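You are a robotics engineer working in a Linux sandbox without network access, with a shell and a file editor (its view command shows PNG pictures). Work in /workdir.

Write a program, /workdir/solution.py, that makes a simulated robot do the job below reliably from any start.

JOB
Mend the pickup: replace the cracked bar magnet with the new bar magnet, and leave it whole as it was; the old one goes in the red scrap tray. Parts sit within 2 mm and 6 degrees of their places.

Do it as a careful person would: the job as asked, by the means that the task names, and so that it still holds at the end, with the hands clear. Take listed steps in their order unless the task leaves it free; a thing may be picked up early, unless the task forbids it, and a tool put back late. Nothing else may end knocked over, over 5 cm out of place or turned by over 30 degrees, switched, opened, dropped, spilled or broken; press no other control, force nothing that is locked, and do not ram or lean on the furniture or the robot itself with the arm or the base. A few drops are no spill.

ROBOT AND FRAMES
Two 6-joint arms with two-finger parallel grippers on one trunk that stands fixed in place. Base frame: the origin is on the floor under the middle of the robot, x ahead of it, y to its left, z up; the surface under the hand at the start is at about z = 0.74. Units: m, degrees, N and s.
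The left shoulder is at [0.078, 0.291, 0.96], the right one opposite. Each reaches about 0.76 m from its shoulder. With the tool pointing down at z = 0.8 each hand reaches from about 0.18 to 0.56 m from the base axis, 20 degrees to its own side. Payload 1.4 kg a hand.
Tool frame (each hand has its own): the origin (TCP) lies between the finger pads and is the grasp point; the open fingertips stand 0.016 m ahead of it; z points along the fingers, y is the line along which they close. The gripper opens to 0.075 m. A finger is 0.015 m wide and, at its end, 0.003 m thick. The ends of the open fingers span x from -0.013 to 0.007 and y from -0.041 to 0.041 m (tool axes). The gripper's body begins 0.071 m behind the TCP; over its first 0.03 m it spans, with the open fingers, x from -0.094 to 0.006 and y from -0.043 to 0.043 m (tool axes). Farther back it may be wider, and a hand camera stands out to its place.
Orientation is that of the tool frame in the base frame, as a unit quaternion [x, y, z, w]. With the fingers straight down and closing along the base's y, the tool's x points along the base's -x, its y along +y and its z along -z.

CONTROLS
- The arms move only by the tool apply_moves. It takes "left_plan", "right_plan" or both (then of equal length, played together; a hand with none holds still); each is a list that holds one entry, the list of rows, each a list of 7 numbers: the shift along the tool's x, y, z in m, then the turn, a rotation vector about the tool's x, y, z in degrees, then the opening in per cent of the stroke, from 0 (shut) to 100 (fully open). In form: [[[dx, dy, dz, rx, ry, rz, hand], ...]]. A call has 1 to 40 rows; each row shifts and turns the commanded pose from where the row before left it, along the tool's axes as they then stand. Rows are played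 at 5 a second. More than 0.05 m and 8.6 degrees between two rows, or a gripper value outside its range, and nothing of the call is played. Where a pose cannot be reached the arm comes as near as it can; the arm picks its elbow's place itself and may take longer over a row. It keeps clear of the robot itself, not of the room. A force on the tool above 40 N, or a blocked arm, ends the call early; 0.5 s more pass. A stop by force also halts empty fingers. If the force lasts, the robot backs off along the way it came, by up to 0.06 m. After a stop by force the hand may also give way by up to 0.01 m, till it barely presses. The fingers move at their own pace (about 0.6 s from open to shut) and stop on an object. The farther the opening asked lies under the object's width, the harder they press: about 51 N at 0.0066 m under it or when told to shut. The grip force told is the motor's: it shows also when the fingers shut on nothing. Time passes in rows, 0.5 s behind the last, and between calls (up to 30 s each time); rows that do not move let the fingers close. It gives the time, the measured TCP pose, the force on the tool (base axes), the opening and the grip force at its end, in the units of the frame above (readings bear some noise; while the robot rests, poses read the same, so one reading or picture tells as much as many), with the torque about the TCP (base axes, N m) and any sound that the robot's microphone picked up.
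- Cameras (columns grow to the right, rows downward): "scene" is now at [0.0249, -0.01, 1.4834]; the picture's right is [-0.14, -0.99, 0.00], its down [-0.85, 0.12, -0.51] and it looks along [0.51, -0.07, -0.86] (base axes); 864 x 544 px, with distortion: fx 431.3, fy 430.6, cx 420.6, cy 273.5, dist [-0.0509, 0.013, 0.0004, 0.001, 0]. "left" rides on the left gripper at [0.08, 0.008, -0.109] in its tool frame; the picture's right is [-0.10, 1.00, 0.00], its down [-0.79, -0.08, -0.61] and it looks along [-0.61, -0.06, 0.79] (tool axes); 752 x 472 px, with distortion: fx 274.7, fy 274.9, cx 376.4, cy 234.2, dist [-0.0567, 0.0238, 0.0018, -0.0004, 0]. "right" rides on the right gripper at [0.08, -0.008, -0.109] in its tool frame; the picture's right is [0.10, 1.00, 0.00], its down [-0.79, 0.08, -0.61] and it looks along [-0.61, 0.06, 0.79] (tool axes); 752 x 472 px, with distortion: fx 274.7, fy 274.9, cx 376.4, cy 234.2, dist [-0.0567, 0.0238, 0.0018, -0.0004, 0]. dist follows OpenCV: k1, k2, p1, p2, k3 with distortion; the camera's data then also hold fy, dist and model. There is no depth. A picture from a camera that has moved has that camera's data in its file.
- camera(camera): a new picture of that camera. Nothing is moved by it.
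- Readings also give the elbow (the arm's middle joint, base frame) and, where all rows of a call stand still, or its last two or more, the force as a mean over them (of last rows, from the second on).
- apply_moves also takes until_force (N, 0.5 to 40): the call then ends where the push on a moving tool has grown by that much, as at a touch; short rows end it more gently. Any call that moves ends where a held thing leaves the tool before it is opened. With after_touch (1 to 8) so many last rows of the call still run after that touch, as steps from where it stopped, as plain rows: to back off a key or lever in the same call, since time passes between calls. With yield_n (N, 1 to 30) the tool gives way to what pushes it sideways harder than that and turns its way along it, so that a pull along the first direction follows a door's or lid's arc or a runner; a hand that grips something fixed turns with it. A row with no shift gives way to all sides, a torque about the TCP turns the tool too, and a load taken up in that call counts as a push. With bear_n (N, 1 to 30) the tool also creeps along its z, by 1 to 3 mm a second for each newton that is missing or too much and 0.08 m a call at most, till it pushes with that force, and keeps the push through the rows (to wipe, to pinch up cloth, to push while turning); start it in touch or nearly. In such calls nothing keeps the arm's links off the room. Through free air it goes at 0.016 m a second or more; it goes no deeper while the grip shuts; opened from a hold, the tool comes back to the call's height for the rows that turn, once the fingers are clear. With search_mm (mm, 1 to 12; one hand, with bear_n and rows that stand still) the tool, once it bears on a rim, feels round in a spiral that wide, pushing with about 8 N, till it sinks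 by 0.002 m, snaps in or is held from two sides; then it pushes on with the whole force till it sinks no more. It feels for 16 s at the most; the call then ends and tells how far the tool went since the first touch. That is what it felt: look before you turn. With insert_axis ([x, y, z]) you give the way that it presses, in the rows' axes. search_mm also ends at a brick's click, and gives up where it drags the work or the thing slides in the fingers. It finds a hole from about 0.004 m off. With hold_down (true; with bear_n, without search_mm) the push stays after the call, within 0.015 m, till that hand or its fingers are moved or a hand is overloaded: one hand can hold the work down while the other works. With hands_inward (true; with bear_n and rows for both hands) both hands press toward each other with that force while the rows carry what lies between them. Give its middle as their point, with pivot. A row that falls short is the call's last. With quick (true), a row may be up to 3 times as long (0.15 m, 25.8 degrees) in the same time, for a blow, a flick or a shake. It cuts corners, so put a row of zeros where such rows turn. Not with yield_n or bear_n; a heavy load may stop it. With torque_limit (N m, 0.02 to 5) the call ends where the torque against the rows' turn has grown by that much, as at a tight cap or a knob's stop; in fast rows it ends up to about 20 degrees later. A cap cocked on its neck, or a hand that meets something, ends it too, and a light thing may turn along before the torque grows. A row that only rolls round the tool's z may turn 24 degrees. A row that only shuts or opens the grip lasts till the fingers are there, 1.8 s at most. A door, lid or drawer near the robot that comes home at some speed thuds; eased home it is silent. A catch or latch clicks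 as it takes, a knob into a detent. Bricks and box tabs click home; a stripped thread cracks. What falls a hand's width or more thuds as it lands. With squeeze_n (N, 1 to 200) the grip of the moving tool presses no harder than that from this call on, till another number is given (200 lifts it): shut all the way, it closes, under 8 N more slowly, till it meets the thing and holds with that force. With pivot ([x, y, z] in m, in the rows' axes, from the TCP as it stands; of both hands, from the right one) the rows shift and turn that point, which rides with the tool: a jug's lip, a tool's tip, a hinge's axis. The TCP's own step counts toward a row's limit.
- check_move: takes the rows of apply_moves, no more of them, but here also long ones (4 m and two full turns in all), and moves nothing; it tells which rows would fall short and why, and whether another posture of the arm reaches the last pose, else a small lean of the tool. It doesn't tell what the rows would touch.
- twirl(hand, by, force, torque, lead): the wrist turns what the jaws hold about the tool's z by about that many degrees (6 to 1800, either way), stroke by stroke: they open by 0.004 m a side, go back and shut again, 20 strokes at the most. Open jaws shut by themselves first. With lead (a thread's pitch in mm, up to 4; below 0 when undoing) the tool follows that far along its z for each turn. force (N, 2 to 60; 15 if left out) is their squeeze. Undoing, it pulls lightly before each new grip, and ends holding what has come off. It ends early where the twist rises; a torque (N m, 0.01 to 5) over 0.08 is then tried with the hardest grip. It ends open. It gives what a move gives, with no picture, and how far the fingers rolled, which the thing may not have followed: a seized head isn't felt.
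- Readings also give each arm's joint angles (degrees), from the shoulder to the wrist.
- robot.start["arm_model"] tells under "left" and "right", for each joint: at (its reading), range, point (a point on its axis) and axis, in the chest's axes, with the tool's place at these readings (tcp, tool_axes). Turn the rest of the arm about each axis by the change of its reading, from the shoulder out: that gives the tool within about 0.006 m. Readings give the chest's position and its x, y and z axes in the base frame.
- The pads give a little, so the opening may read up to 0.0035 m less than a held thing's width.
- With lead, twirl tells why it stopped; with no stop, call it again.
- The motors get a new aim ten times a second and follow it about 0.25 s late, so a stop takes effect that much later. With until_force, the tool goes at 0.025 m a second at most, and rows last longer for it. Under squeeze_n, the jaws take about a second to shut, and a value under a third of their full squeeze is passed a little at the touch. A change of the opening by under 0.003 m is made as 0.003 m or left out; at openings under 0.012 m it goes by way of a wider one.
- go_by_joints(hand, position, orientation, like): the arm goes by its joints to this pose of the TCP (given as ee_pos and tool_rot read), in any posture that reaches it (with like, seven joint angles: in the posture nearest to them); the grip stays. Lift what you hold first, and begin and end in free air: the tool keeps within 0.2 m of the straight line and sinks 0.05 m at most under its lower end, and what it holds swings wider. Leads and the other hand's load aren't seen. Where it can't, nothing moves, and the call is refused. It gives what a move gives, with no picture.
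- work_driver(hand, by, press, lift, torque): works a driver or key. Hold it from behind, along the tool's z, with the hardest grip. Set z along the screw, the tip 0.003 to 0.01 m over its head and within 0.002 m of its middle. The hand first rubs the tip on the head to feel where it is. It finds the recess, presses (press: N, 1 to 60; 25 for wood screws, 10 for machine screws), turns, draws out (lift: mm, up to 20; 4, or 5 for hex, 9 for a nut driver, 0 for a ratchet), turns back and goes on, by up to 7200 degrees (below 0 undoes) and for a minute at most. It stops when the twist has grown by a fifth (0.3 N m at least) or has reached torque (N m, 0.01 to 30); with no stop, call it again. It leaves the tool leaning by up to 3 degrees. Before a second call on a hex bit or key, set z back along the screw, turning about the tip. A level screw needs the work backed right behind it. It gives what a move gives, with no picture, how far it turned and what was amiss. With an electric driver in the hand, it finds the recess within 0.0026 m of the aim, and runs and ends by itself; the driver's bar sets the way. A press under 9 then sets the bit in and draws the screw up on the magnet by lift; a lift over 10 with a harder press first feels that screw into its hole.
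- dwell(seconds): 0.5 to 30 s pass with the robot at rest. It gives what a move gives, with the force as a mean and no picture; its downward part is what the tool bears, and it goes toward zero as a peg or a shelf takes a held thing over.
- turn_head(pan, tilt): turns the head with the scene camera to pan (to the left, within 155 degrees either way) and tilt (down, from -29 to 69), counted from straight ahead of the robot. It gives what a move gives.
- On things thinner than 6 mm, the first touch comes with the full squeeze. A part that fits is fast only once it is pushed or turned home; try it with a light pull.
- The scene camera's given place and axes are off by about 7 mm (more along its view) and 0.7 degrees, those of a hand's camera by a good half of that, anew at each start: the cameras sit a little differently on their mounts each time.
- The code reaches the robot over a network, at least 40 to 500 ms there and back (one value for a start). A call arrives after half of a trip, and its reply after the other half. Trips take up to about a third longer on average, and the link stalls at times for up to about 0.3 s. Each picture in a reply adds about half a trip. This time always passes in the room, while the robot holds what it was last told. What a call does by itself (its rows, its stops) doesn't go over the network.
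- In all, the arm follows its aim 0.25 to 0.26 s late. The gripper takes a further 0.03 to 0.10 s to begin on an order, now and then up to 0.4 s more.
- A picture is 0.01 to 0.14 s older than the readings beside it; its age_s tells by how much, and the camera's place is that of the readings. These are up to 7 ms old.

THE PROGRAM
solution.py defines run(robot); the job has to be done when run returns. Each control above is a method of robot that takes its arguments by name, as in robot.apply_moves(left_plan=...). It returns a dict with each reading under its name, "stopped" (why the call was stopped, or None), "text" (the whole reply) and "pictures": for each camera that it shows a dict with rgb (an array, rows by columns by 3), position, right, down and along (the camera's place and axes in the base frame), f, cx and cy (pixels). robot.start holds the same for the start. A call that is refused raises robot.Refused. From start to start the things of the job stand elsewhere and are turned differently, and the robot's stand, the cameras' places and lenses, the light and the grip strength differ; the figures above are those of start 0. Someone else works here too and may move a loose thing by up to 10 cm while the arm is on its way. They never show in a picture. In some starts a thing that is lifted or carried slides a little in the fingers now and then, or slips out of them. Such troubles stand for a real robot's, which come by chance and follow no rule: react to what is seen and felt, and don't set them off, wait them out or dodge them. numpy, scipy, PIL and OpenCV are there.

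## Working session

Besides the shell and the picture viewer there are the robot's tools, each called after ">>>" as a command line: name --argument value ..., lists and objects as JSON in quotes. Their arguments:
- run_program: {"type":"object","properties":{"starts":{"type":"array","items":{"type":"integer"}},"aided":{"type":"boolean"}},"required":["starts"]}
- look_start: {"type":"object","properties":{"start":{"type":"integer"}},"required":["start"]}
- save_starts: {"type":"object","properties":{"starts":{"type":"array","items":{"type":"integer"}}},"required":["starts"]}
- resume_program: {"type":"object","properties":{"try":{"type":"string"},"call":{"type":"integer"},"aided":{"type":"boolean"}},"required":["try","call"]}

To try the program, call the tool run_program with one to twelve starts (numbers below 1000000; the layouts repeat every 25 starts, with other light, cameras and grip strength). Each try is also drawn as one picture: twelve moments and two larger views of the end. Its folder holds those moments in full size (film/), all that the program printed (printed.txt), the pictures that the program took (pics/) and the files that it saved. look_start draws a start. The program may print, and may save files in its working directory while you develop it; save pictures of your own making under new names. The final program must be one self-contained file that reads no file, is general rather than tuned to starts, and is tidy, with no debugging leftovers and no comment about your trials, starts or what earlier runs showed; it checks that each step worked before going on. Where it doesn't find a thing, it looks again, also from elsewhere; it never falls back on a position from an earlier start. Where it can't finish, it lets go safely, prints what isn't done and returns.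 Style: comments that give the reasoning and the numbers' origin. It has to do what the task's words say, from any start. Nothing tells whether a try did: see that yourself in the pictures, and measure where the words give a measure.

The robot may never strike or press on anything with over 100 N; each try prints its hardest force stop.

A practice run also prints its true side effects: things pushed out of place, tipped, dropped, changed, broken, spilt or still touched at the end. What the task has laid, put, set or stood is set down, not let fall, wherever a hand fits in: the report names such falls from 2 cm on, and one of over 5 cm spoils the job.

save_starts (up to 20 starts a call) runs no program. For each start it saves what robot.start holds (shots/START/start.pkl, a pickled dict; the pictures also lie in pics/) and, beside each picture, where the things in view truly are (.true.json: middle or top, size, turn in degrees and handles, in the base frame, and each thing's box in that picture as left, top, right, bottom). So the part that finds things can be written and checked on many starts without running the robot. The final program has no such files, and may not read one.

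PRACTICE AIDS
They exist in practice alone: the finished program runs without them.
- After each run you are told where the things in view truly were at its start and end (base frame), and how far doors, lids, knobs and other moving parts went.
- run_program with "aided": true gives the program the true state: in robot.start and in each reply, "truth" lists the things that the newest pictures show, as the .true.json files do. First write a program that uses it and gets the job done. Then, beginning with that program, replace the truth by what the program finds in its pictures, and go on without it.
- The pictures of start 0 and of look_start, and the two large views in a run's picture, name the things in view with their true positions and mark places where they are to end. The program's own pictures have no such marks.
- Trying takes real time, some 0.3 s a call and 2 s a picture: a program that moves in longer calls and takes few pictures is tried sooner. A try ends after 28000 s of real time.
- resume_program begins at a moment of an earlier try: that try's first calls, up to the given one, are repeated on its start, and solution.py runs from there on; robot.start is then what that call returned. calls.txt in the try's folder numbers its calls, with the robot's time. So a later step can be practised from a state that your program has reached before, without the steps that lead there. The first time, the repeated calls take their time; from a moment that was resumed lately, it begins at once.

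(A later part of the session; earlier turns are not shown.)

```bash
cd /workdir; sed -n 238,292p src/g_job.py; echo ------; cat src/d_arm.py
```

```text
                    tries = sum(way == how and norm((pose - where)[:3, 3]) < 0.015 for how, where in self.in_vain[name])
                    guesses.append((merit - 0.1 * min(tries, 3), way, pose))
        if not guesses:  # the next search is to begin elsewhere
            self.unsure[name] = levelled(self.unsure[name]) @ frame((0.1, 0, 0), (0, 0, 2.4))
            raise Trouble(f"the {name} cannot be found")
        _, way, pose = max(guesses, key=lambda guess: guess[0])
        before = self.unsure.pop(name)
        bench.way[name], bench.place[name] = way, pose if way == ON_SIDE else aligned(pose, before)
        if bench.in_seat(name, pose):
            bench.seated.append(name)
        elif name == CRACKED and bench.over("tray", pose) and pose[2, 3] < TABLE + 0.015:
            del bench.place[name]

    # ------------------------------------------------------------ taking hold

    @staticmethod
    def steer(arm, look, goal, entry, aside):
        """Line the hand up, to within aside, for passing at the height entry over the pose that look() gives."""
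        arm.poise(goal, arm.slanted(raised(goal, entry), 0.024))
        for step in range(14):
            goal = look()
            gate = raised(goal, entry)
            height = arm.pose[2, 3] - gate[2, 3]
            miss = norm((arm.slanted(gate, height) - arm.pose)[:2, 3])
            # A turn about the upright counts by what it does to a part's ends, 30 mm out.
            miss = np.hypot(miss, 0.03 * twist(goal @ inv(arm.pose))[5])
            if MM < height < 0.012 and miss < aside * (1 + step / 12):  # the longer it takes, the less is asked
                return goal
            # Steps that all lead downward keep the joints on one side of their play.
            drop = 9 * MM if miss < 2 * aside else 4 * MM
            arm.nudge(arm.slanted(gate, 0.014 if height < 4 * MM else max(height - drop, min(height, 6 * MM))))
        raise Trouble(f"the {arm.hand} hand does not settle over its goal")

    def reach_for(self, name, grasp):
        """Bring the fingers to their place at a part; returns whether their tips stand on what it lies on."""
        arm, bench = grasp.arm, self.bench

        def look(doubt=NEAR):
            self.sight(arm, arm.look(), "pickup" if name in bench.seated else name, doubt)
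            return bench.place[name] @ grasp.pose

        entry = grasp.shape.size[2] - grasp.tips - 2 * MM  # from there on, the part is between the fingertips
        planned = bench.place[name]
        arm.set_opening(grasp.opening)
        self.approach(arm, raised(planned @ grasp.pose, entry + 0.047))
        goal, seen = look(FAR), bench.place[name]
        # If it seemed to have been moved there before, and the head saw that it had not, it is the hand that is off.
        known = [planned] + [where for _, where in self.in_vain[name]]
        moved = all(norm((seen - where)[:2, 3]) > 0.025 for where in known)
        if moved and bench.effort(name, grasp, seen) > bench.effort(name, grasp, planned) + 2:
            raise Trouble(f"the {name} has been moved to where it has to be taken in another way")
        goal = self.steer(arm, look, goal, entry, 1.8 * MM)
        if grasp.on_top or (grasp.tips < MM and not (name == "bobbin" and name in bench.seated)):
            return arm.sink(goal, entry, 0.012) and not bench.askew(name)
        blocked = arm.sink(goal, entry, -3 * MM)
------
# ---------------------------------------------------------------- one arm

WRIST = np.array([-44, 0, -166]) * MM  # where the last two joints' axes meet, in the tool frame


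def tool_pose(position, yaw, lean):
    """The tool pointing down, its camera toward the robot at yaw 0, leaning toward the camera by lean."""
    return frame(position, (0, 0, yaw)) @ frame(turn=(0, np.pi - lean, 0))


class Arm:
    """Moves one arm smoothly, making up for its joints' friction, and looks through its camera."""

    # Half of each joint's dead band and play (degrees): so far its aim must lead before the tool follows.
    BAND = np.array([0.33, 0.95, 0.3, 0.2, 0.36, 0.32])
    # The least turn of each joint that is worth carrying its aim across that band.
    LEAST = np.array([0.05, 0.15, 0.15, 0.15, 0.15, 0.15])
    ELBOW_UP = np.array([0.0, 20, 90, 60, 90, 0])  # the posture that the arm works in
    STRAIGHTEST = 28  # degrees of the elbow; with less, the hand sags by centimetres

    def __init__(self, robot, hand):
        self.robot, self.hand = robot, hand
        start = robot.start
        model = start["arm_model"][hand]
        self.used = [k for k, axis in enumerate(model["axis"]) if norm(axis) > 0.5]  # of seven, one is a blank
        chest = np.array(start["chest axes"]).T
        self.model_angles, self.limits = (np.array(model[key])[self.used] for key in ("at", "range"))
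        self.limits[2, 0] = self.STRAIGHTEST
        self.pivots = np.array(model["point"])[self.used] @ chest.T + start["chest position"]
        self.axes = np.array(model["axis"])[self.used] @ chest.T
        self.axes /= norm(self.axes, axis=1)[:, None]
        self.model_tool = frame(chest @ model["tcp"] + start["chest position"],
                                Rotation.from_matrix(chest @ np.array(model["tool_axes"]).T).as_rotvec())
        self.error = np.eye(4)  # shift, and turn about the TCP, from the read pose to the seen one
        self.read(start)
        self.aim = self.angles.copy()  # the joint angles of the commanded pose
        self.lag = np.zeros(6)  # by how much the aim leads the joints in free air
        self.slack = np.zeros(6)  # where each joint stands in its dead band, from -1 to 1
        self.grip = 100.0
        self.mount = inv(self.reading) @ Picture(start["pictures"][hand]).pose
        self.mount_match = 0.0
        self.find_mount(start["pictures"][hand])

    def find_mount(self, data):
        """The camera sits some millimetres off its given place; the fingers in its picture tell where."""
        picture = Picture(data, self.mount)
        seen, match = picture.locate(fingers(self.opening), np.eye(4), spread(4, 4, 4, 0.4, 0.4, 0.4), 45)
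        if match > self.mount_match:
            self.mount, self.mount_match = inv(seen) @ self.mount, match

    def forward(self, angles):
        """The tool's pose at these joint angles, and its Jacobian (per radian)."""
        moved, pivots, axes = np.eye(4), [], []
        for axis, pivot, angle in zip(self.axes, self.pivots, (angles - self.model_angles) * DEG):
            pivots.append(apply(moved, pivot))
            axes.append(moved[:3, :3] @ axis)
            turn = frame(turn=axis * angle)
            turn[:3, 3] = pivot - turn[:3, :3] @ pivot
            moved = moved @ turn
        pose = moved @ self.model_tool
        return pose, np.r_[np.cross(axes, pose[:3, 3] - pivots).T, np.transpose(axes)]

    def solve(self, reading, angles):
        """Joint angles near the given ones at which the tool reads so; None if out of reach."""
        for _ in range(30):
            pose, jacobian = self.forward(angles)
            miss = np.r_[reading[:3, 3] - pose[:3, 3], twist(reading @ inv(pose))[3:]]
            if norm(miss) < 2e-5:
                return angles
            step = np.linalg.solve(jacobian.T @ jacobian + 1e-6 * np.eye(6), jacobian.T @ miss)
            angles = np.clip(angles + step / max(1, np.abs(step).max() / 0.4) / DEG, *self.limits.T)
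        return None

    def reach(self, pose, angles=ELBOW_UP):
        """Joint angles near the given ones for this true pose; None if out of reach."""
        reading = self.corrected(pose, -1)
        if norm(apply(reading, WRIST) - self.pivots[0]) > 0.62:  # more than the arm's links add up to
            return None
        return self.solve(reading, angles)

    def reach_toward(self, pose, angles=ELBOW_UP):
        """The same, but where the arm would be too stretched, for a pose up to 5 cm nearer to the shoulder."""
        inward = (self.pivots[0] - pose[:3, 3]) * (1, 1, 0)
        for distance in np.arange(0, 0.05, 0.002):
            found = self.reach(frame(distance * inward / norm(inward)) @ pose, angles)
            if found is not None and found[2] > self.STRAIGHTEST + 4:
                return found
        return None

    def motor(self, angles):
        """The pose of the wrist's motor in the tool frame; it stays behind as the tool rolls."""
        return frame((WRIST[0], 0, 0), (0, 0, -angles[5] * DEG * (self.axes[5] @ self.model_tool[:3, 2])))

    def corrected(self, pose, sign=1):
        """A read pose as it truly is, or with sign -1 a true pose as it will read."""
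        error = self.error if sign > 0 else frame(*-twist(self.error).reshape(2, 3))
        result = error @ pose
        result[:3, 3] = pose[:3, 3] + error[:3, 3]
        return result

    @property
    def pose(self):
        return self.corrected(self.reading)

    def learn_pose(self, pose, reading=None):
        """The tool was seen to be at this pose, at its present reading or at an earlier one."""
        reading = self.reading if reading is None else reading
        self.error = pose @ inv(reading)
        self.error[:3, 3] = pose[:3, 3] - reading[:3, 3]

    def read(self, reply):
        self.reply = reply
        self.opening, self.push = reply[self.hand + "_opening"], reply[self.hand + "_wrist_force"][2]
        self.reading = frame(reply[self.hand + "_ee_pos"],
                             Rotation.from_quat(reply[self.hand + "_tool_rot"]).as_rotvec())
        rounded = np.array(reply[self.hand + "_joint angles"])[self.used]
        exact = self.solve(self.reading, rounded)
        self.angles = rounded if exact is None else exact

    def play(self, aims, **options):
        """Play one row for each of these aims."""
        poses = [self.forward(angles)[0] for angles in [self.aim, *aims]]
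        rows = [[*(twist(inv(a) @ b) / (1, 1, 1, DEG, DEG, DEG)).tolist(), self.grip]
                for a, b in zip(poses, poses[1:])]
        self.read(self.robot.apply_moves(**{self.hand + "_plan": [rows]}, **options))
        self.aim = aims[-1].copy()
        if self.reply["stopped"] or "out of reach" in self.reply["text"]:
            self.aim = self.angles + self.lag  # the robot has given up the rest of the command
            raise Trouble(f"the {self.hand} arm stopped: {self.reply['stopped'] or 'out of reach'}")

    def follow(self, waypoints, contact=False):
        """Go along these joint angles, easing in and out, since an abrupt stop leaves the arm swinging.

        With contact, what the arm falls short by is put down to a touch and not to its own sag."""
        path = np.array([self.angles, *waypoints])
        poses = [self.forward(angles)[0] for angles in path]
        steps = np.array([twist(inv(a) @ b) for a, b in zip(poses, poses[1:])])
        rows = np.max([norm(steps[:, :3], axis=1) / 0.018, norm(steps[:, 3:], axis=1) / (4 * DEG),
                       np.abs(np.diff(path, axis=0)).max(1) / 4], axis=0)
        marks = np.r_[0, np.cumsum(rows + 1e-6)]
        if marks[-1] > 45:  # too much for the 40 rows of one call
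            self.follow(waypoints[:len(waypoints) // 2], contact)
            return self.follow(waypoints[len(waypoints) // 2:], contact)
        count = int(np.clip(marks[-1] + 5, 5, 38))
        eased = marks[-1] * (1 - np.cos(np.pi * np.arange(count + 1) / count)) / 2
        track = np.array([np.interp(eased, marks, column) for column in path.T]).T
        before, slack, aims = self.angles, self.slack, []
        for a, b in zip(track, track[1:]):
            slack = np.clip(slack + np.clip(2 * (b - a) / self.LEAST, -1, 1), -1, 1)
            aims.append(b + self.lag + (slack - self.slack) * self.BAND)
        self.play(aims + aims[-1:] * 2)
        if track[-1, 2] < 40:  # with the elbow nearly straight, the arm swings on for a second or two
            self.play(aims[-1:] * 8)
        lag = aims[-1] - track[-1] if contact else self.aim - self.angles
        within = np.clip(self.slack + (lag - self.lag) / self.BAND, -1, 1)
        moved = self.angles - before
        self.slack = np.where((np.abs(track - before).max(0) > 1) | contact, slack,
                              np.where(np.abs(moved) > 0.12, np.sign(moved), within))
        self.lag = lag

    def line(self, start, goal, angles):
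        """Joint angles along the way between two true poses, as straight as the reach allows; or None."""
        turn = twist(inv(start) @ goal)[3:]
        count = 1 + int(max(norm(goal[:3, 3] - start[:3, 3]) / 0.01, norm(turn) / (10 * DEG)))
        way = []
        for share in np.arange(1, count + 1) / count:
            pose = start @ frame(turn=turn * share)
            pose[:3, 3] += share * (goal[:3, 3] - start[:3, 3])
            angles = self.reach_toward(pose, angles)
            if angles is None:
                return None
            way.append(angles)
        return way

    def move(self, goal, contact=False):
        way = self.line(self.pose, goal, self.angles)
        if way is None:
            raise Trouble(f"the {self.hand} arm does not reach {goal[:3, 3].round(3)}")
        self.follow(way, contact)

    def nudged(self, goal, angles):
        """Joint angles for the goal's place and heading, with the two stickiest joints left where they are."""
        goal, angles, wanted, free = self.corrected(goal, -1), angles.copy(), [0, 1, 2, 5], [0, 2, 3, 5]
        # With the hand nearly in line with the forearm, the other joints cannot do without them.
        if abs(np.linalg.det(self.forward(angles)[1][wanted][:, free])) < 0.005:
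            wanted = free = list(range(6))
        for _ in range(4):
            pose, jacobian = self.forward(angles)
            miss = np.r_[goal[:3, 3] - pose[:3, 3], twist(goal @ inv(pose))[3:]]
            angles[free] += np.linalg.solve(jacobian[wanted][:, free], miss[wanted]) / DEG
        if angles[2] < self.STRAIGHTEST:
            raise Trouble(f"the {self.hand} arm would be too stretched")
        return angles

    def nudge(self, goal, contact=False):
        """A small step, which is the more exact for letting the tool tilt a little."""
        angles = self.nudged(goal, self.angles)
        self.follow([np.where(np.abs(angles - self.angles) < self.LEAST, self.angles, angles)], contact)

    def poise(self, goal, start):
        """Go to the start pose, but with the sticky joints set for the goal, so that nudges get there."""
        angles = self.reach(goal)
        if angles is None:
            raise Trouble(f"the {self.hand} arm does not reach {goal[:3, 3].round(3)}")
        self.follow([self.nudged(start, angles)])

    def slanted(self, pose, height):
        """The pose so high up the best way down to it, which slants toward the shoulder.

        Elbow and wrist stray together by some millimetres, but along this line, so it decides only when
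        the tool gets there and not where."""
        out = pose[:2, 3] - self.pivots[0, :2]
        return frame(height * np.r_[0.45 * out / norm(out), 1]) @ pose

    def sink(self, goal, entry, depth):
        """Go down, at most by depth past the goal, until something bears the hand; returns whether it does.

        The way slants until it is past the height entry over the goal."""
        free = self.push
        for aim in np.arange(entry - 5 * MM, -depth - 12 * MM, -4.5 * MM):
            before = self.pose[2, 3] - goal[2, 3]
            inside = before < entry - 1.5 * MM
            self.nudge(raised(goal, aim) if inside else self.slanted(raised(goal, entry), aim - entry), contact=True)
            height, pressed = self.pose[2, 3] - goal[2, 3], self.push - free
            # In free air the force wavers by 2 N and the hand stays up to 4 mm behind its aim. A leaning wrist
            # folds rather than press much harder, so the two are added up. A stretched arm may stick for a whole
            # step, so short of the goal it takes more to be believed.
            held_back = pressed + (height - aim) / MM > (7 if height < 3 * MM else 12)
            if pressed > 5.5 or (before - height < 2 * MM and held_back):
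                return True
            if height < -depth:
                break
        return False

    def bear(self, force, **options):
        """Let the robot push straight down with this force (N), for 4 s."""
        self.play([self.aim] * 20, bear_n=force, insert_axis=(-self.reading[2, :3]).tolist(), **options)
        self.aim = self.angles + self.lag  # once the push is taken off again, its own aim is back here

    def relax(self):
        """Stop pressing: aim at where the hand is."""
        self.follow([self.angles], contact=True)

    def set_opening(self, opening, **options):
        self.grip = float(np.clip(100 * opening / 0.075, 0, 100))
        self.play([self.aim], **options)

    def look(self):
        """A picture from the hand's camera, in which the fingers are known to be in the way."""
        picture = Picture(self.robot.camera(camera=self.hand)["pictures"][self.hand], self.pose @ self.mount)
        picture.in_front = [(fingers(self.opening), self.pose, 0.8 * MM)]
        return picture
```

```bash
cd /workdir; cat src/c_pic.py src/e_survey.py
```

```text
# ---------------------------------------------------------------- finding a known shape in a picture

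class Picture:
    """A picture, and the pose of its camera in the base frame."""

    def __init__(self, data, pose=None):
        self.rgb = cv2.GaussianBlur(data["rgb"].astype(np.float32), (0, 0), 0.6)
        # Grain is mostly one of brightness, so differences of colour count for more at an edge.
        self.vivid = self.rgb + 2 * (self.rgb - self.rgb.mean(2, keepdims=True))
        self.size = np.array(self.rgb.shape[1::-1])
        self.focal = np.array([data["f"], data["fy"]])
        self.centre = np.array([data["cx"], data["cy"]])
        self.dist = np.array(data["dist"], float)
        axes = Rotation.from_matrix(np.array([data["right"], data["down"], data["along"]]).T)
        self.pose = frame(data["position"], axes.as_rotvec()) if pose is None else pose
        self.in_front = []  # (shape, pose, margin) of things that may hide what is sought

    def move(self, pose):
        """The camera turned out to be at this pose; what is in front of it goes along."""
        self.in_front = [(shape, pose @ inv(self.pose) @ place, margin) for shape, place, margin in self.in_front]
        self.pose = pose

    def project(self, pose, points):
        """The pixels of points that are given in the frame pose."""
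        x, y, z = apply(inv(self.pose) @ pose, points).T
        x, y = x / np.maximum(z, 0.01), y / np.maximum(z, 0.01)
        k1, k2, p1, p2, k3 = self.dist
        r = x * x + y * y
        scale = 1 + r * (k1 + r * (k2 + r * k3))
        return np.c_[x * scale + 2 * p1 * x * y + p2 * (r + 2 * x * x),
                     y * scale + 2 * p2 * x * y + p1 * (r + 2 * y * y)] * self.focal + self.centre

    def on_level(self, pixels, z):
        """Where the rays of these pixels meet the height z, as x and y."""
        plain = (np.reshape(pixels, (-1, 1, 2)) - self.centre) / self.focal
        rays = cv2.undistortPoints(plain, np.eye(3), self.dist)[:, 0]
        rays = np.c_[rays, np.ones(len(rays))] @ self.pose[:3, :3].T
        eye = self.pose[:3, 3]
        return eye[:2] + rays[:, :2] * (z - eye[2]) / np.minimum(rays[:, 2:], -1e-3)

    def shows(self, pose, points):
        """Which points lie in the picture with nothing known in front of them."""
        pixels = self.project(pose, points)
        seen = ((pixels > 3) & (pixels < self.size - 4)).all(1)
        for shape, place, margin in self.in_front:
            back = inv(place)
            seen &= ~shape.hides((back @ self.pose)[:3, 3], apply(back @ pose, points), margin)
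        return seen

    def visible_edges(self, shape, pose):
        """The points and directions of the shape's edges that this camera sees."""
        eye = (inv(pose) @ self.pose)[:3, 3]
        view = eye - shape.points
        keep = np.flatnonzero((shape.face_a * view).sum(1) * (shape.face_b * view).sum(1) <= 0)
        keep = keep[~shape.hides(eye, shape.points[keep], -0.2 * MM)]
        keep = keep[self.shows(pose, shape.points[keep])]
        return shape.points[keep], shape.along[keep]

    def edge_normals(self, pose, points, along):
        pixels = self.project(pose, points)
        step = self.project(pose, points + 0.1 * MM * along) - pixels
        return pixels, step[:, ::-1] * (-1, 1) / (norm(step, axis=1)[:, None] + 1e-12)

    def colours(self, pixels):
        return cv2.remap(self.vivid, pixels.astype(np.float32), None, cv2.INTER_LINEAR,
                         borderMode=cv2.BORDER_REPLICATE)

    def nearest_edges(self, pixels, normals, reach):
        """For each pixel the best edge within reach along its normal, and how clear it is (0 to 1)."""
        steps = np.arange(-reach - 1.5, reach + 1.51, 0.5)
        lines = pixels[:, None] + steps[:, None] * normals[:, None]
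        beside = (normals[:, ::-1] * (-1, 1))[:, None]
        profile = sum(self.colours(lines + k * beside) for k in (-1, 0, 1)) / 3
        slope = norm(profile[:, 2:] - profile[:, :-2], axis=2)
        before, here, after, steps = slope[:, :-2], slope[:, 1:-1], slope[:, 2:], steps[2:-2]
        merit = ((here >= before) & (here > after)) * np.sqrt(here) * np.exp(-(steps / reach) ** 2)
        best = np.arange(len(pixels)), merit.argmax(1)
        a, b, c = before[best], here[best], after[best]
        offset = steps[best[1]] + 0.25 * (a - c) / np.minimum(a - 2 * b + c, -1e-6)  # top of a parabola
        clear = (merit[best] > 0) * np.clip((b - 4) / 16, 0, 1)  # grain reaches 4 grey levels a pixel
        return pixels + (clear > 0)[:, None] * offset[:, None] * normals, clear

    def fit(self, shape, pose, expected, doubt, reaches=(4, 2.5, 1.5, 1.5)):
        """Pull the shape's edges onto the picture's, held to the expected pose within its doubt.

        Returns the pose and the share of the visible edges that then lie on an edge."""
        for reach in reaches:
            points, along = self.visible_edges(shape, pose)
            if len(points) < 15:
                return pose, 0.0
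            pixels, normals = self.edge_normals(pose, points, along)
            found, clear = self.nearest_edges(pixels, normals, reach)

            def misfit(trial):
                return ((self.project(trial, points) - found) * normals).sum(1)

            error = misfit(pose)
            slopes = np.array([misfit(pose @ frame(d[:3], d[3:])) - error for d in 1e-5 * np.eye(6)]).T / 1e-5
            off, step = twist(inv(expected) @ pose), np.zeros(6)
            for _ in range(4):
                weight = clear / (1 + ((error + slopes @ step) / (0.3 * reach)) ** 2)
                step = -np.linalg.solve(slopes.T @ (slopes * weight[:, None]) + np.diag(doubt ** -2),
                                        slopes.T @ (weight * error) + off * doubt ** -2)
            pose = pose @ frame(step[:3], step[3:])
        return pose, float(np.mean(np.sqrt(clear) * np.exp(-(misfit(pose) / 0.8) ** 2)))

    def edge_maps(self):
        """How much of an edge there is near each pixel, for eight directions of its normal."""
        dx, dy = (cv2.Sobel(self.vivid, cv2.CV_32F, i, 1 - i, scale=1 / 8) for i in (1, 0))
        xx, xy, yy = (dx * dx).sum(2), (dx * dy).sum(2), (dy * dy).sum(2)
        turns = np.arange(8, dtype=np.float32) * np.float32(np.pi / 8)
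        across = [np.sqrt(np.abs(c * c * xx + 2 * c * s * xy + s * s * yy))
                  for c, s in zip(np.cos(turns), np.sin(turns))]
        pure = [np.maximum(across[k] - 1.5 * across[k - 4], 0) for k in range(8)]
        return np.array([cv2.GaussianBlur(p / (p + 8), (0, 0), 1.2) for p in pure])

    def locate(self, shape, expected, doubt, guesses=60, colour=None):
        """Search for the shape within the doubt about the expected pose; returns what fit returns.

        Each guess at its pose is slid over the picture, and the best few are fitted. As the outline changes
        with the place, the later guesses are made round the best one so far. Given a mask of the shape's
        colour, a match counts only as far as the shape's top lies on that mask."""
        points, along = self.visible_edges(shape, expected)
        if len(points) < 15:
            return expected, 0.0
        middle = points.mean(0)
        few = slice(None, None, 1 + len(points) // 150)
        points, along = points[few], along[few]
        # The shifts square to the line of sight that move the shape by one column and one row.
        sight = (inv(expected) @ self.pose)[:3, 3] - middle
        rate = (self.project(expected, middle + MM * np.eye(3)) - self.project(expected, middle[None])).T / MM
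        per_pixel = inv(np.vstack([rate, sight]))[:, :2]
        half = np.clip(3 * norm(rate * doubt[:3], axis=1), 3, 70).astype(int)
        pad = 140
        if not hasattr(self, "maps"):
            self.maps = np.pad(self.edge_maps(), ((0, 0), (pad, pad), (pad, pad)), constant_values=0.1)
        top = shape.size * [(x, y, 1) for x in np.linspace(-0.7, 0.7, 6) for y in (-0.5, 0.5)]
        colour = None if colour is None else np.pad(colour.astype(np.float32), pad)

        def mean_at(maps, pixels, half_u, half_v):
            pixels = np.clip(pixels.round(), -60, self.size + 60).astype(int) + pad
            return sum(values[v - half_v:v + half_v + 1, u - half_u:u + half_u + 1]
                       for values, (u, v) in zip(maps, pixels)) / len(pixels)

        def in_colour(pose, half_u=0, half_v=0):
            if colour is None:
                return np.ones(1)
            return np.minimum(1, mean_at([colour] * len(top), self.project(pose, top), half_u, half_v) / 0.65)

        def slide(guess, half_u, half_v):
            pixels, normals = self.edge_normals(expected @ guess, points, along)
            ways = np.round(np.arctan2(normals[:, 1], normals[:, 0]) * 8 / np.pi).astype(int) % 8
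            score = mean_at([self.maps[way] for way in ways], pixels, half_u, half_v)
            score = score * in_colour(expected @ guess, half_u, half_v)
            shifts = np.stack(np.meshgrid(np.arange(-half_u, half_u + 1), np.arange(-half_v, half_v + 1)), -1)
            shifts = shifts @ per_pixel.T
            score = score - 0.002 * (((shifts + guess[:3, 3]) / doubt[:3]) ** 2).sum(2)
            best = np.unravel_index(score.argmax(), score.shape)
            return score[best] - 0.002 * np.sum((twist(guess) / doubt)[3:] ** 2), frame(shifts[best]) @ guess

        ranked = [slide(np.eye(4), *half)]
        for k, step in enumerate(np.random.default_rng(0).normal(size=(2 * guesses, 6)) * doubt):
            near = k >= guesses
            start = ranked[k % 5][1] if near else np.eye(4)
            if near:
                step = step * 0.5
                step[:3] = sight * (step[:3] @ sight) / (sight @ sight)
            guess = start @ frame(middle + step[:3], step[3:]) @ frame(-middle)
            ranked = sorted([*ranked, slide(guess, *np.minimum(half, 15 if near else 70))], key=lambda entry: -entry[0])
        fits = [self.fit(shape, expected @ guess, expected, doubt) for _, guess in ranked[:2 + guesses // 15]]
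        return max(((pose, match * in_colour(pose).item()) for pose, match in fits),
                   key=lambda fit: fit[1] - 0.003 * np.sum((twist(inv(expected) @ fit[0]) / doubt) ** 2))


# ---------------------------------------------------------------- things on the table, by their colours

class Survey:
    """A picture, sorted by colour and searched for things that lie on the table."""

    CELL = 2 * MM
    ORIGIN = np.array([0.05, -0.6])  # the map covers all that the arms can reach
    SIZE = (450, 650)
    CELLS = np.indices(SIZE).reshape(2, -1).T * CELL + ORIGIN

    def __init__(self, picture, whole_table=False):
        self.picture = picture
        red, green, blue = cv2.split(cv2.GaussianBlur(picture.rgb, (0, 0), 0.7) + 4)
        warmth, yellow, light = np.log(2 * red / (green + blue)), np.log(green / blue), red + green + blue
        # The teal table top fills most of the space before the robot; other colours are taken against it.
        grid = np.mgrid[:picture.size[0]:6, :picture.size[1]:6].reshape(2, -1).T
        ahead = tuple(grid[(np.abs(picture.on_level(grid, TABLE) - (0.48, 0.05)) < (0.18, 0.35)).all(1)].T[::-1])
        warmth = warmth - np.percentile(warmth[ahead], 20)
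        yellow = yellow - np.median(yellow[ahead][warmth[ahead] < 0.1])
        self.light = light = light / np.median(light[ahead][warmth[ahead] < 0.1])
        # In warmth, grey then lies at 0.3 to 0.45, cream at 0.5 to 0.6, the board's wood at 0.8 and red at 1.1.
        self.bare = (warmth < 0.15) & (light > 0.3) & (light < 1.7)
        self.other = ~self.bare
        if whole_table:  # then the room round it is left out
            self.other &= self.filled(cv2.convexHull(cv2.findNonZero(self.largest(self.bare).astype(np.uint8))))
        self.solid = self.other & (warmth > 0.24)  # unlike the table in deep shade
        self.red = self.other & (warmth > 0.65) & (yellow < 0.23)
        self.dull = self.other & ~self.red
        plain = self.other & (warmth < 0.69)
        self.cream = plain & ((yellow > 0.17) | (red > 254))  # overexposed, it turns white
        self.grey = plain & (~self.cream | (light < 0.6) & (yellow < 0.25))  # rust is as yellow, but darker
        self.tint = warmth + yellow  # under 0.36 for the new magnet, over 0.48 for the rusty one
        self.unclaimed = np.ones(light.shape, bool)
        for shape, pose, margin in picture.in_front:
            self.claim(shape, pose, 1 + int(margin * picture.focal[0] / norm((pose - picture.pose)[:3, 3])))

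    @staticmethod
    def largest(mask):
        mask = cv2.morphologyEx(mask.astype(np.uint8), cv2.MORPH_OPEN, np.ones((5, 5)))
        _, labels, stats, _ = cv2.connectedComponentsWithStats(mask, connectivity=4)
        return labels == 1 + stats[1:, cv2.CC_STAT_AREA].argmax()

    def pixels(self, pose, points):
        """The rows and columns at which these points show."""
        return tuple(np.clip(self.picture.project(pose, points).round(), 0, self.picture.size - 1).astype(int).T[::-1])

    def filled(self, outline, grow=0):
        inside = cv2.fillConvexPoly(np.zeros(self.light.shape, np.uint8), outline, 1)
        return cv2.dilate(inside, np.ones((2 * grow + 1,) * 2)) > 0

    def silhouette(self, corners, pose, grow=0):
        pixels = np.clip(self.picture.project(pose, corners).round(), -1e4, 1e4)
        return self.filled(cv2.convexHull(pixels.astype(np.int32)), grow)

    def colour(self, name):
        return self.cream if name == "cover" else self.grey & (self.light < (0.85 if name == "bobbin" else 1.15))

    def claim(self, shape, pose, grow=1):
        for low, high, _ in shape.pieces:
            self.unclaimed &= ~self.silhouette(np.r_[low, high], pose, grow)

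    def along(self, values, pose, shape):
        """The values along the middle line of a part's top."""
        return values[self.pixels(pose, np.linspace((-0.022, 0, shape.size[2]), (0.022, 0, shape.size[2]), 60))]

    def from_above(self, mask, height=0.0):
        """A mask of the picture as a map (rows along x, columns along y) at a height over the table."""
        pixels = self.picture.project(np.eye(4), np.c_[self.CELLS, np.full(len(self.CELLS), TABLE + height)])
        return cv2.remap(mask.astype(np.float32), pixels.reshape(*self.SIZE, 2).astype(np.float32), None,
                         cv2.INTER_LINEAR)

    def patches(self, mask, half_x, half_y, height, count, near=None):
        """The poses at which an oblong of this size is best filled by the mask, with the table round it."""
        filled = self.from_above(mask & self.unclaimed, height)
        empty = self.from_above(self.bare + 0.6 * (self.other & ~mask), height)
        reach = int((np.hypot(half_x, half_y) + 0.02) / self.CELL)
        x, y = np.mgrid[-reach:reach + 1, -reach:reach + 1] * self.CELL
        best, yaws = np.zeros(self.SIZE), np.zeros(self.SIZE)
        for yaw in np.arange(-180, 0, 6) * DEG:
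            out = np.maximum(np.abs(x * np.cos(yaw) + y * np.sin(yaw)) - half_x,
                             np.abs(y * np.cos(yaw) - x * np.sin(yaw)) - half_y)
            inside, around = out < 0, (out > 0.004) & (out < 0.014)
            score = (cv2.filter2D(filled, -1, inside / inside.sum())
                     * (0.2 + 0.8 * cv2.filter2D(empty, -1, around / around.sum())))
            yaws[score > best] = yaw
            best = np.maximum(best, score)
        if near is not None:
            best *= (norm(self.CELLS - near, axis=1) < 0.12).reshape(self.SIZE)
        found = []
        while len(found) < count and best.max() > 0.25:
            cell = np.unravel_index(best.argmax(), self.SIZE)
            found.append((flat(*(self.ORIGIN + np.multiply(cell, self.CELL)), yaws[cell]), best.max()))
            cv2.circle(best, (int(cell[1]), int(cell[0])), int(half_x / self.CELL), 0, -1)
        return found

    def find(self, shape, mask, least=0.55):
        """The pose of an upright thing of this shape and colour, or None; its pixels then count as taken."""
        half_x, half_y, height = shape.size
        doubt = spread(8, 6, 0.5, 0.2, 0.2, 4)
        if shape is LEAFLET:  # only the strip along its front foot lies near the table
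            half_y, height, doubt = 0.02, 0, spread(12, 12, 5, 0.4, 0.4, 2)
        best, best_merit = None, 0
        for pose, fill in self.patches(mask, half_x, half_y, min(height, 0.03) / 2, 3):
            if pose[:2, 1] @ pose[:2, 3] < 0:  # y is to point away from the robot
                pose = turned(pose, 2)
            pose, match = self.picture.locate(shape, pose, doubt, 30)
            if match > least and match * fill > best_merit:
                best, best_merit = levelled(pose), match * fill
        if best is not None:
            self.claim(shape, best)
        return best

    def overlap(self, shape, pose, mask):
        """The shares of the shape's silhouette, and of a band round it, that the mask covers."""
        inside, near, far = (self.silhouette(shape.corners, pose, grow) & self.unclaimed for grow in (0, 2, 7))
        return [mask[area].sum() / (1 + area.sum()) for area in (inside, far & ~near)]

    def fallen(self, name, mask, near, settled):
        """Guesses at a part that has fallen: which way up it lies, its pose, and how well that fits.

        An outline hardly tells a part's tilt and distance, so these are taken from how it would come to rest."""
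        # Only the cover has another outline when it is upside down.
        starts = [(UPRIGHT, 0), (ON_SIDE, 0), (ON_SIDE, 2)] + [(UPSIDE_DOWN, 0)] * (name == "cover")
        for spot, _ in self.patches(mask, *PARTS[name][UPRIGHT].size[:2], 0.015, 3, near):
            for way, quarters in starts:
                shape, level = PARTS[name][way], turned(spot, quarters)
                for doubt in spread(9, 9, 1.5, 1, 1, 7), spread(3.6, 3.6, 0.6, 0.4, 0.4, 3):
                    level, match = self.picture.locate(shape, level, doubt, 20)
                fits = [(levelled(level), match)]
                for pose in turned(spot, quarters), level:
                    for doubt in spread(9, 9, 5, 8, 8, 10), spread(4, 4, 2, 4, 4, 4), spread(2, 2, 1, 2, 2, 2):
                        pose, match = self.picture.locate(shape, settled(shape, pose), doubt, 20)
                    fits.append((pose, match))
                for pose, match in fits:
                    inside, around = self.overlap(shape, pose, mask)
                    yield way, pose, pose is fits[0][0], match * inside * (1 - around / 2)
```

```bash
cd /workdir; cat mk.sh; echo ----; cat dev/hook.py 2>/dev/null || ls dev; echo ----; cat dev/j7.py; echo ----; cat dev/j6.py; cat dev/sub.py; cat sm.sh lg.sh
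```

```text
cd /workdir; cat src/*.py dev/hook.py > solution.py
if [ -n "$1" ]; then python3 -c "
import pickle,base64;S=pickle.load(open('runs/$1/states.pkl','rb'))
if $2 not in S:print(sorted(S))
print('_RESUME=%r;_CALL=$2;_GO_ON=${3:-0}'%base64.b64encode(S[$2]),file=open('solution.py','a'))"; fi
[ -n "$4" ] && cat $4 >> solution.py
python3 -c "import ast;ast.parse(open('solution.py').read())"
----


# ======== development hook
import pickle as _pk, traceback as _tb, time as _time
_F=open('log.txt','w');_FITS=[];_TR={};_S=dict(n=0,t=0,pic=None)
def _v(x): return ' '.join('%5.1f'%v for v in x)
def _md(M): return _v(twist(M)/spread(1,1,1,1,1,1))
def _say(*a): print('%3d %5.0f'%(_S['n'],_S['t']),*a,file=_F,flush=True)
def _nm(sh):
    for n,s in [*THINGS.items(),*((n.split()[-1]+('','/side','/down')[k],p) for n,v in PARTS.items() for k,p in enumerate(v)),('heldcover',HELD_COVER),('tray',TRAY_OUTLINE),('board',BARE_BOARD)]:
        if s is sh: return n
    return 'P%d'%{15:0,16:1,17:2,24:3}.get(len(sh.pieces),9) if abs(sh.size[0]-.07)<1e-4 else 'fingers'
class _Robot:
    def __init__(s,r): s.r=r;s.start=r.start;s.Refused=r.Refused
    def __getattr__(s,k):
        f=getattr(s.r,k)
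        def g(**kw):
            try:o=f(**kw)
            except s.Refused as e:_S['n']+=1;_say('TROUBLE REFUSED',k,str(e)[:200]);print(_S['n'],'REFUSED');raise
            _S['n']+=1;_S['t']=o.get('t',_S['t'])
            if k=='camera' and kw['camera']!='scene' and 'last' in _S:
                h=kw['camera'];L=_S['last'];d=1000*(np.subtract(o['pictures'][h]['position'],L[h+'_ee_pos'])-Rotation.from_quat(L[h+'_tool_rot']).apply((.08,.008 if h=='left' else -.008,-.109)))
                if norm(d)>3.5:_say('      DRIFT',_v(d),'angles',_v(L[h+'_joint angles']))
            if 'left_ee_pos' in o:_S['last']=o
            if k=='camera':_S['pic']='%03d_%s'%(_S['n'],kw['camera'])
            if k=='camera' and o.get('truth'):
                T=o['truth'];T=T['things'] if isinstance(T,dict) else T
                _S['truth']={t['name']:t for t in T if 'centre' in t};_TR[_S['n']]=_S['truth']
            for l in o['text'].split('\n'):
                if l.startswith('heard') or 'leant' in l or 'reach' in l or 'short' in l:_say('   ',l)
            if o.get('stopped'):_say('    STOP',o['stopped'],o['left_ee_pos'],o['right_ee_pos'])
            return o
        return g
def _true(name):
    t=_S.get('truth',{}).get({NEW:'new bar magnet',CRACKED:'cracked bar magnet','bobbin':'wound bobbin','cover':'pickup cover'}[name])
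    if not t:return ''
    return 'TRUE %.1f %.1f z %.1f yaw %.1f tilt %.1f'%(*np.multiply(t['centre'],1000)-(0,0,740),t['yaw'],t['tilt'])
_loc=Picture.locate
def _locate(s,shape,expected,doubt,*a):
    r=_loc(s,shape,expected,doubt,*a)
    if s.size[0]<800 and _S.get('quiet')!=1:
        _say('      see %-7s %.2f'%(_nm(shape),r[1]),_md(inv(expected)@r[0]))
    _FITS.append((_S['pic'],_nm(shape),expected,r[0],r[1],s.pose,[(x.pieces,p,m) for x,p,m in s.in_front],shape.pieces if _nm(shape)=='fingers' else None))
    return r
Picture.locate=_locate
def _wrap(cls,k,show):
    f=getattr(cls,k)
    def g(s,*a,**kw):
        t=show(s,*a,**kw)
        if t:_say(t)
        return f(s,*a,**kw)
    setattr(cls,k,g)
def _after(cls,k,show):
    f=getattr(cls,k)
    def g(s,*a,**kw):
        r=f(s,*a,**kw);_say(show(s,r,*a,**kw));return r
    setattr(cls,k,g)
def _mv(k):
    f=getattr(Arm,k)
    def g(s,goal,*a,**kw):
        p=s.pose;n=_S.get('mv',0);f(s,goal,*a,**kw);q=s.pose
        if _S.get('mv',0)!=n:return
        _S['mv']=n+1
        _say('    %-5s'%k,_v(1000*(goal-p)[:3,3]),'|',_v(twist(goal@inv(p))[3:]/DEG),' left',_v(1000*(goal-q)[:3,3]),'|',_v(twist(goal@inv(q))[3:]/DEG),' F',_v(s.reply[s.hand+'_wrist_force']))
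    setattr(Arm,k,g)
_mv('move');_mv('nudge')
_sh=Job.see_held
def _see_held(J,arm,*a):
    h=J.held[2];q=_S.get('quiet');_S['quiet']=1
    try:r=_sh(J,arm,*a)
    finally:_S['quiet']=q
    if np.abs(twist(inv(h)@J.held[2])/spread(.6,.6,.6,1.5,1.5,1.5)).max()>1:_say('      SLID',_md(inv(h)@J.held[2]),'%.2f'%_FITS[-1][4],_true(J.held[0]))
    return r
Job.see_held=_see_held
_wrap(Job,'pick',lambda s,n,g:f'PICK {n} {g.arm.hand} lean {g.lean/DEG:.0f} ends {g.by_ends} off {g.offset/MM:.0f} way {s.bench.way[n]} at {_md(s.bench.place[n])}')
_wrap(Job,'lay_down',lambda s,g:f'LAY {_md(g)}')
_wrap(Job,'insert',lambda s,g:'INSERT')
_wrap(Job,'travel',lambda s,a,g:f'  travel {a.hand} err {_md(a.error)}')
_sg=Job.sight
def _sight(J,arm,p,n,d):
    import sys
    _sg(J,arm,p,n,d)
    f=sys._getframe(1)
    if f.f_code.co_name=='insert' and J.held:_say(f'  LANDED {_md(inv(f.f_locals["seat"])@arm.pose@J.held[2])} {_true(J.held[0])}')
Job.sight=_sight
def _quiet(cls,k):
    f=getattr(cls,k)
    def g(*a):
        q=_S.get('quiet');_S['quiet']=1
        try:return f(*a)
        finally:_S['quiet']=q
    setattr(cls,k,g)
_quiet(Job,'make_out');_quiet(Job,'seen_in_seat')
_after(Job,'make_out',lambda s,R,p,n:(lambda r:f'MADE OUT {n} merit {r[0]:.2f} way {r[1]} {_md(r[2])} {_true(n)}')(max(R,key=lambda g:g[0],default=(0,0,np.eye(4)))))
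_after(Job,'seen_in_seat',lambda s,r,p,n:f'  in seat {n} {r:.2f}')
_wrap(Job,'drag',lambda s,n,g,sh:f'DRAG {n} {g.arm.hand} lean {g.lean/DEG:.0f} by {_md(sh)}')
_wrap(Job,'lean_over',lambda s,a,g:'LEAN OVER')
_wrap(Job,'inspect',lambda s,n:f'INSPECT {n} {_md(s.bench.place[n])}')
_wrap(Job,'transfer',lambda s,n,t:f'TRANSFER {n} -> {t}')
_st=Job.steer
def _steer(arm,look,goal,entry,aside):
    o=[]
    def lk():
        q=_S.get('quiet');_S['quiet']=1
        try:g=look()
        finally:_S['quiet']=q
        gate=raised(g,entry);h=arm.pose[2,3]-gate[2,3];d=(arm.pose-arm.slanted(gate,h))[:2,3]/MM;u=g[:2,3]-arm.pivots[0,:2];u/=norm(u)
        o.append('%.1f %.1f h%.0f y%.1f'%(d@u,u[0]*d[1]-u[1]*d[0],h/MM,twist(arm.pose@inv(g))[5]/DEG));_S['g']=g;return g
    try:return _st(arm,lk,goal,entry,aside)
    finally:_say('  steer',' | '.join(o),' m%.2f'%_FITS[-1][4],'tilt',_v(twist(arm.pose@inv(_S['g']))[3:5]/DEG),'elbow %.0f'%arm.angles[2])
Job.steer=staticmethod(_steer)
_after(Job,'survey',lambda s,r:'ODD '+'; '.join(n+' '+_true(n) for n in (NEW,CRACKED,'bobbin','cover') if _true(n) and not _true(n).endswith('tilt 0.0')))
_after(Job,'survey',lambda s,r:'SURVEY '+'; '.join('%s %.0f %.0f %.0f'%(n,*1000*p[:2,3],heading(p)/DEG) for n,p in s.bench.place.items()))
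_after(Arm,'set_opening',lambda s,r,o,**k:'  grip %.1f -> %.1f'%(1000*o,1000*s.opening))
_ti=Trouble.__init__
def _tinit(s,*a): _ti(s,*a);_say('TROUBLE',*a);print(_S['n'],str(a[0])[:30],str(a[0])[55:75])
Trouble.__init__=_tinit
def _enc(J,x):
    if isinstance(x,Grasp):return ('G',J.arms.index(x.arm),[(n,k) for n,v in PARTS.items() for k,p in enumerate(v) if p is x.shape][0],(x.quarters,x.lean,x.offset))
    if isinstance(x,tuple):return ('T',*[_enc(J,v) for v in x])
    return x
def _dec(J,x):
    if isinstance(x,tuple):return (Grasp(J.arms[x[1]],PARTS[x[2][0]][x[2][1]],*x[3]) if isinstance(x[3],tuple) else grasps(J.arms[x[1]],PARTS[x[2][0]][x[2][1]],False)[x[3]]) if x[0]=='G' else tuple(_dec(J,v) for v in x[1:])
    return x
_ST={}
def _saver(k):
    f=getattr(Job,k)
    def g(J,*a):
        _ST.setdefault(_S['n'],_pk.dumps(dict(fn=k,args=_enc(J,a),job={n:_enc(J,v) for n,v in J.__dict__.items() if n not in('robot','arms','bench')},arms=[{n:v for n,v in A.__dict__.items() if n not in('robot','reply')} for A in J.arms],bench={n:(v.astype(np.float16) if n=='room' and v is not None else v) for n,v in J.bench.__dict__.items() if n not in('arms','failures')})))
        return f(J,*a)
    setattr(Job,k,g)
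for _k in('transfer','insert','lay_down','take_stock','inspect'):_saver(_k)
def _restore(robot):
    import base64,zlib
    D=_pk.loads(zlib.decompress(base64.b64decode(_RESUME)));J=Job.__new__(Job);J.robot=robot;J.arms=[]
    for d in D['arms']:
        A=Arm.__new__(Arm);A.__dict__.update(d);A.limits[2,0]=28;A.robot=robot;A.reply=robot.start;J.arms.append(A)
    J.bench=Bench(J.arms);J.bench.__dict__.update(D['bench']);J.bench.room=J.bench.room.astype(np.float32)
    J.__dict__.update({n:_dec(J,v) for n,v in D['job'].items()});_S['n']=_CALL
    if not hasattr(J,'in_vain'):J.in_vain={n:[] for n in PARTS}
    if not hasattr(J,'fitted'):J.fitted=set(J.bench.seated) if NEW in J.bench.seated else set()
    return J,D['fn'],_dec(J,D['args'])
def _resumed(robot):
    J,fn,a=_restore(robot)
    try:getattr(J,fn)(*a)
    except Trouble:
        if not _GO_ON:return
        Job.begin=Job.take_stock;return J.work()
    if _GO_ON:Job.begin=lambda s:0;J.work()
_RESUME=None;MISHAPS=(Trouble,)
_run=run
def run(robot):
    try: (_resumed if _RESUME else _run)(_Robot(robot))
    except Exception as e:
        _F.write(_tb.format_exc());print('EXC',repr(e))
    finally:
        _say('END cpu %.0f'%_time.process_time());_pk.dump(_FITS,open('fits.pkl','wb'));_F.close();_pk.dump(_TR,open('truth.pkl','wb'))
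        import zlib;_pk.dump({k:zlib.compress(v) for k,v in _ST.items()},open('states.pkl','wb'))
----
exec(open('/workdir/dev/ov.py').read().split("if __name__")[0])
runs=sorted(os.path.basename(r) for p in ('05[467]','06[169]','07[03]') for r in glob.glob(f'/workdir/runs/{p}_*'))
R=[]
for run in runs:
    L=[l for l in open('/workdir/runs/'+run+'/log.txt',errors='ignore') if 'in seat cover' in l]
    if not L:continue
    c=int(L[-1].split()[0]);F,files=load(run)
    f=[f for f in F if f[0] and int(f[0].split('_')[0])==c and f[1]=='cover']
    if not f or f[-1][4]<.6:continue
    f=f[-1];p=pic_of(f,files[c])
    a=np.linspace(0,2*np.pi,12,endpoint=False)
    def at(r):
        pts=np.array([(9.86*(k-2.5)+q*np.cos(t),q*np.sin(t),22) for k in range(6) for q in r for t in a])*MM
        return cv2.remap(p.rgb.mean(2),p.project(f[3],pts)[None].astype(np.float32),None,cv2.INTER_LINEAR).reshape(6,-1)
    inner,outer=at((.5,1,1.5,2)),at((6,))
    v=at((0,)).mean(1)/np.median(outer,1);sd=v*0+v.mean()
    u=p.project(f[3],np.array([[0,0,.022]]))[0].astype(int)
    R.append((np.median(v),np.median(sd),run,draw(p,[],(u[0]-30,u[1]-70,u[0]+30,u[1]+50),2.6,run[9:]+' %.2f'%np.median(v))))
R.sort(key=lambda r:r[0]);print([(r[2][9:],round(float(r[0]),2),round(float(r[1]),2)) for r in R[:10]],R[len(R)//2][:2])
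sheet([r[3] for r in R[:8]+R[40:43]],11)
----
exec(open('/workdir/dev/u.py').read())
from multiprocessing import Pool
D=pickle.load(open('/tmp/bob.pkl','rb'))
slide=spread(1.5,.25,1.5,.4,1.5,.4)
def poles(r,z):return [disc(r,z,(9.86*(k-2.5),0)) for k in range(6)]
M={'old':BOBBIN,'p':Shape([*BOBBIN.pieces,*poles(2.4,12)])}
for a in sys.argv[1:]:
    if ',' in a:M[a]=Shape([*BOBBIN.pieces,*poles(*map(float,a.rstrip('o').split(',')))])
def one(a):
    (run,i,seq,landed,old,ok),key=a;S=M[key];hold=None;n=0;ms=[];first=True
    for c,file,cam,front,f in seq:
        p=Picture(loadpic(file),cam);p.in_front=[(Shape(x),P,m) for x,P,m in front]
        if hold is None:
            if f is None:continue
            pose,m=p.locate(BOBBIN if key.endswith('o') else S,f[2],slide*(2,2,float(os.environ.get("ZD",.1))/1.5,1,1,1),40);hold=inv(cam)@pose;ms.append(m);continue
        close=c>i and not first
        if c>i:first=False
        pose=start=cam@hold;match=p.fit(S,pose,pose,.02*NEAR,(1.5,))[1]
        for doubt,g,margin in [(np.minimum(2*slide,spread(.25,.25,3,3,3,.4)),15,.08),(3*slide,45,.15)]:
            slid,better=p.locate(S,start,doubt,g)
            if (slid-start)[2,3]>.5*MM:slid,better=p.locate(S,start,slide*(3,3,.1,3,3,3),g)
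            if better>max(match+margin,.62 if close else .45):pose,match=slid,better;n+=1
            if close or match>.68:break
        hold=inv(cam)@pose;ms.append(match)
    l=landed*spread(1,1,1,1,1,1)
    return np.r_[mmdeg(frame(l[:3],l[3:])@inv(old)@hold),n,np.median(ms),min(ms)]
if __name__=='__main__':
    for key in sys.argv[1:]:
        with Pool(2) as P:R=np.array(P.map(one,[(d,key) for d in D]))
        ok=np.array([d[5] and d[3][2]<3 for d in D])
        print(key,'mean',R[ok].mean(0),'\n   sd',R[ok].std(0))
        for d,r in zip(D,R):
            if key!='old' and d[5] and d[3][2]<3 and (abs(r[0])>1.1 or abs(r[2])>1):print(' ',d[0][9:],'%.1f %.1f n%d;'%(r[0],r[2],r[6]),end='')
        print()
def sub(f,a,b):
    f='/workdir/'+f;s=open(f).read();assert s.count(a)==1,(f,a,s.count(a));open(f,'w').write(s.replace(a,b))
A,B,C,D,E,F,G=['src/'+n for n in 'a_geom.py b_shapes.py c_pic.py d_arm.py e_survey.py f_bench.py g_job.py'.split()]
# sm.sh run-number : one block per start
for d in $(ls -d runs/$1_* | sort -t t -k3 -n); do echo "== $d"; grep -a 'PICK\|LANDED\|heard\|TROUBLE\|Error' $d/log.txt | python3 -c "
import sys,re
o=''
for l in sys.stdin:
    w=l.split()
    if 'PICK' in l:o+=' |%s %s %s'%(w[0],w[3][:3],'r' if ' right ' in l else '')
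    elif 'LANDED' in l:o+=' [%s,%s,%s]'%tuple(w[3:6])
    elif 'heard' in l:o+=' '+w[-1].upper()
    else:o+=' !'+w[0]
print(o)"; done
# lg.sh [run-glob] [from-line] : compact log
r=${1:-$(ls -d runs/* | tail -1 | cut -d/ -f2)}
grep -v 'move \|nudge \|travel \|grip ' runs/$r/log.txt | grep -v '  see ' | sed 's/\.0 / /g;s/  */ /g' | tail -n +${2:-1} | cut -c1-230
```

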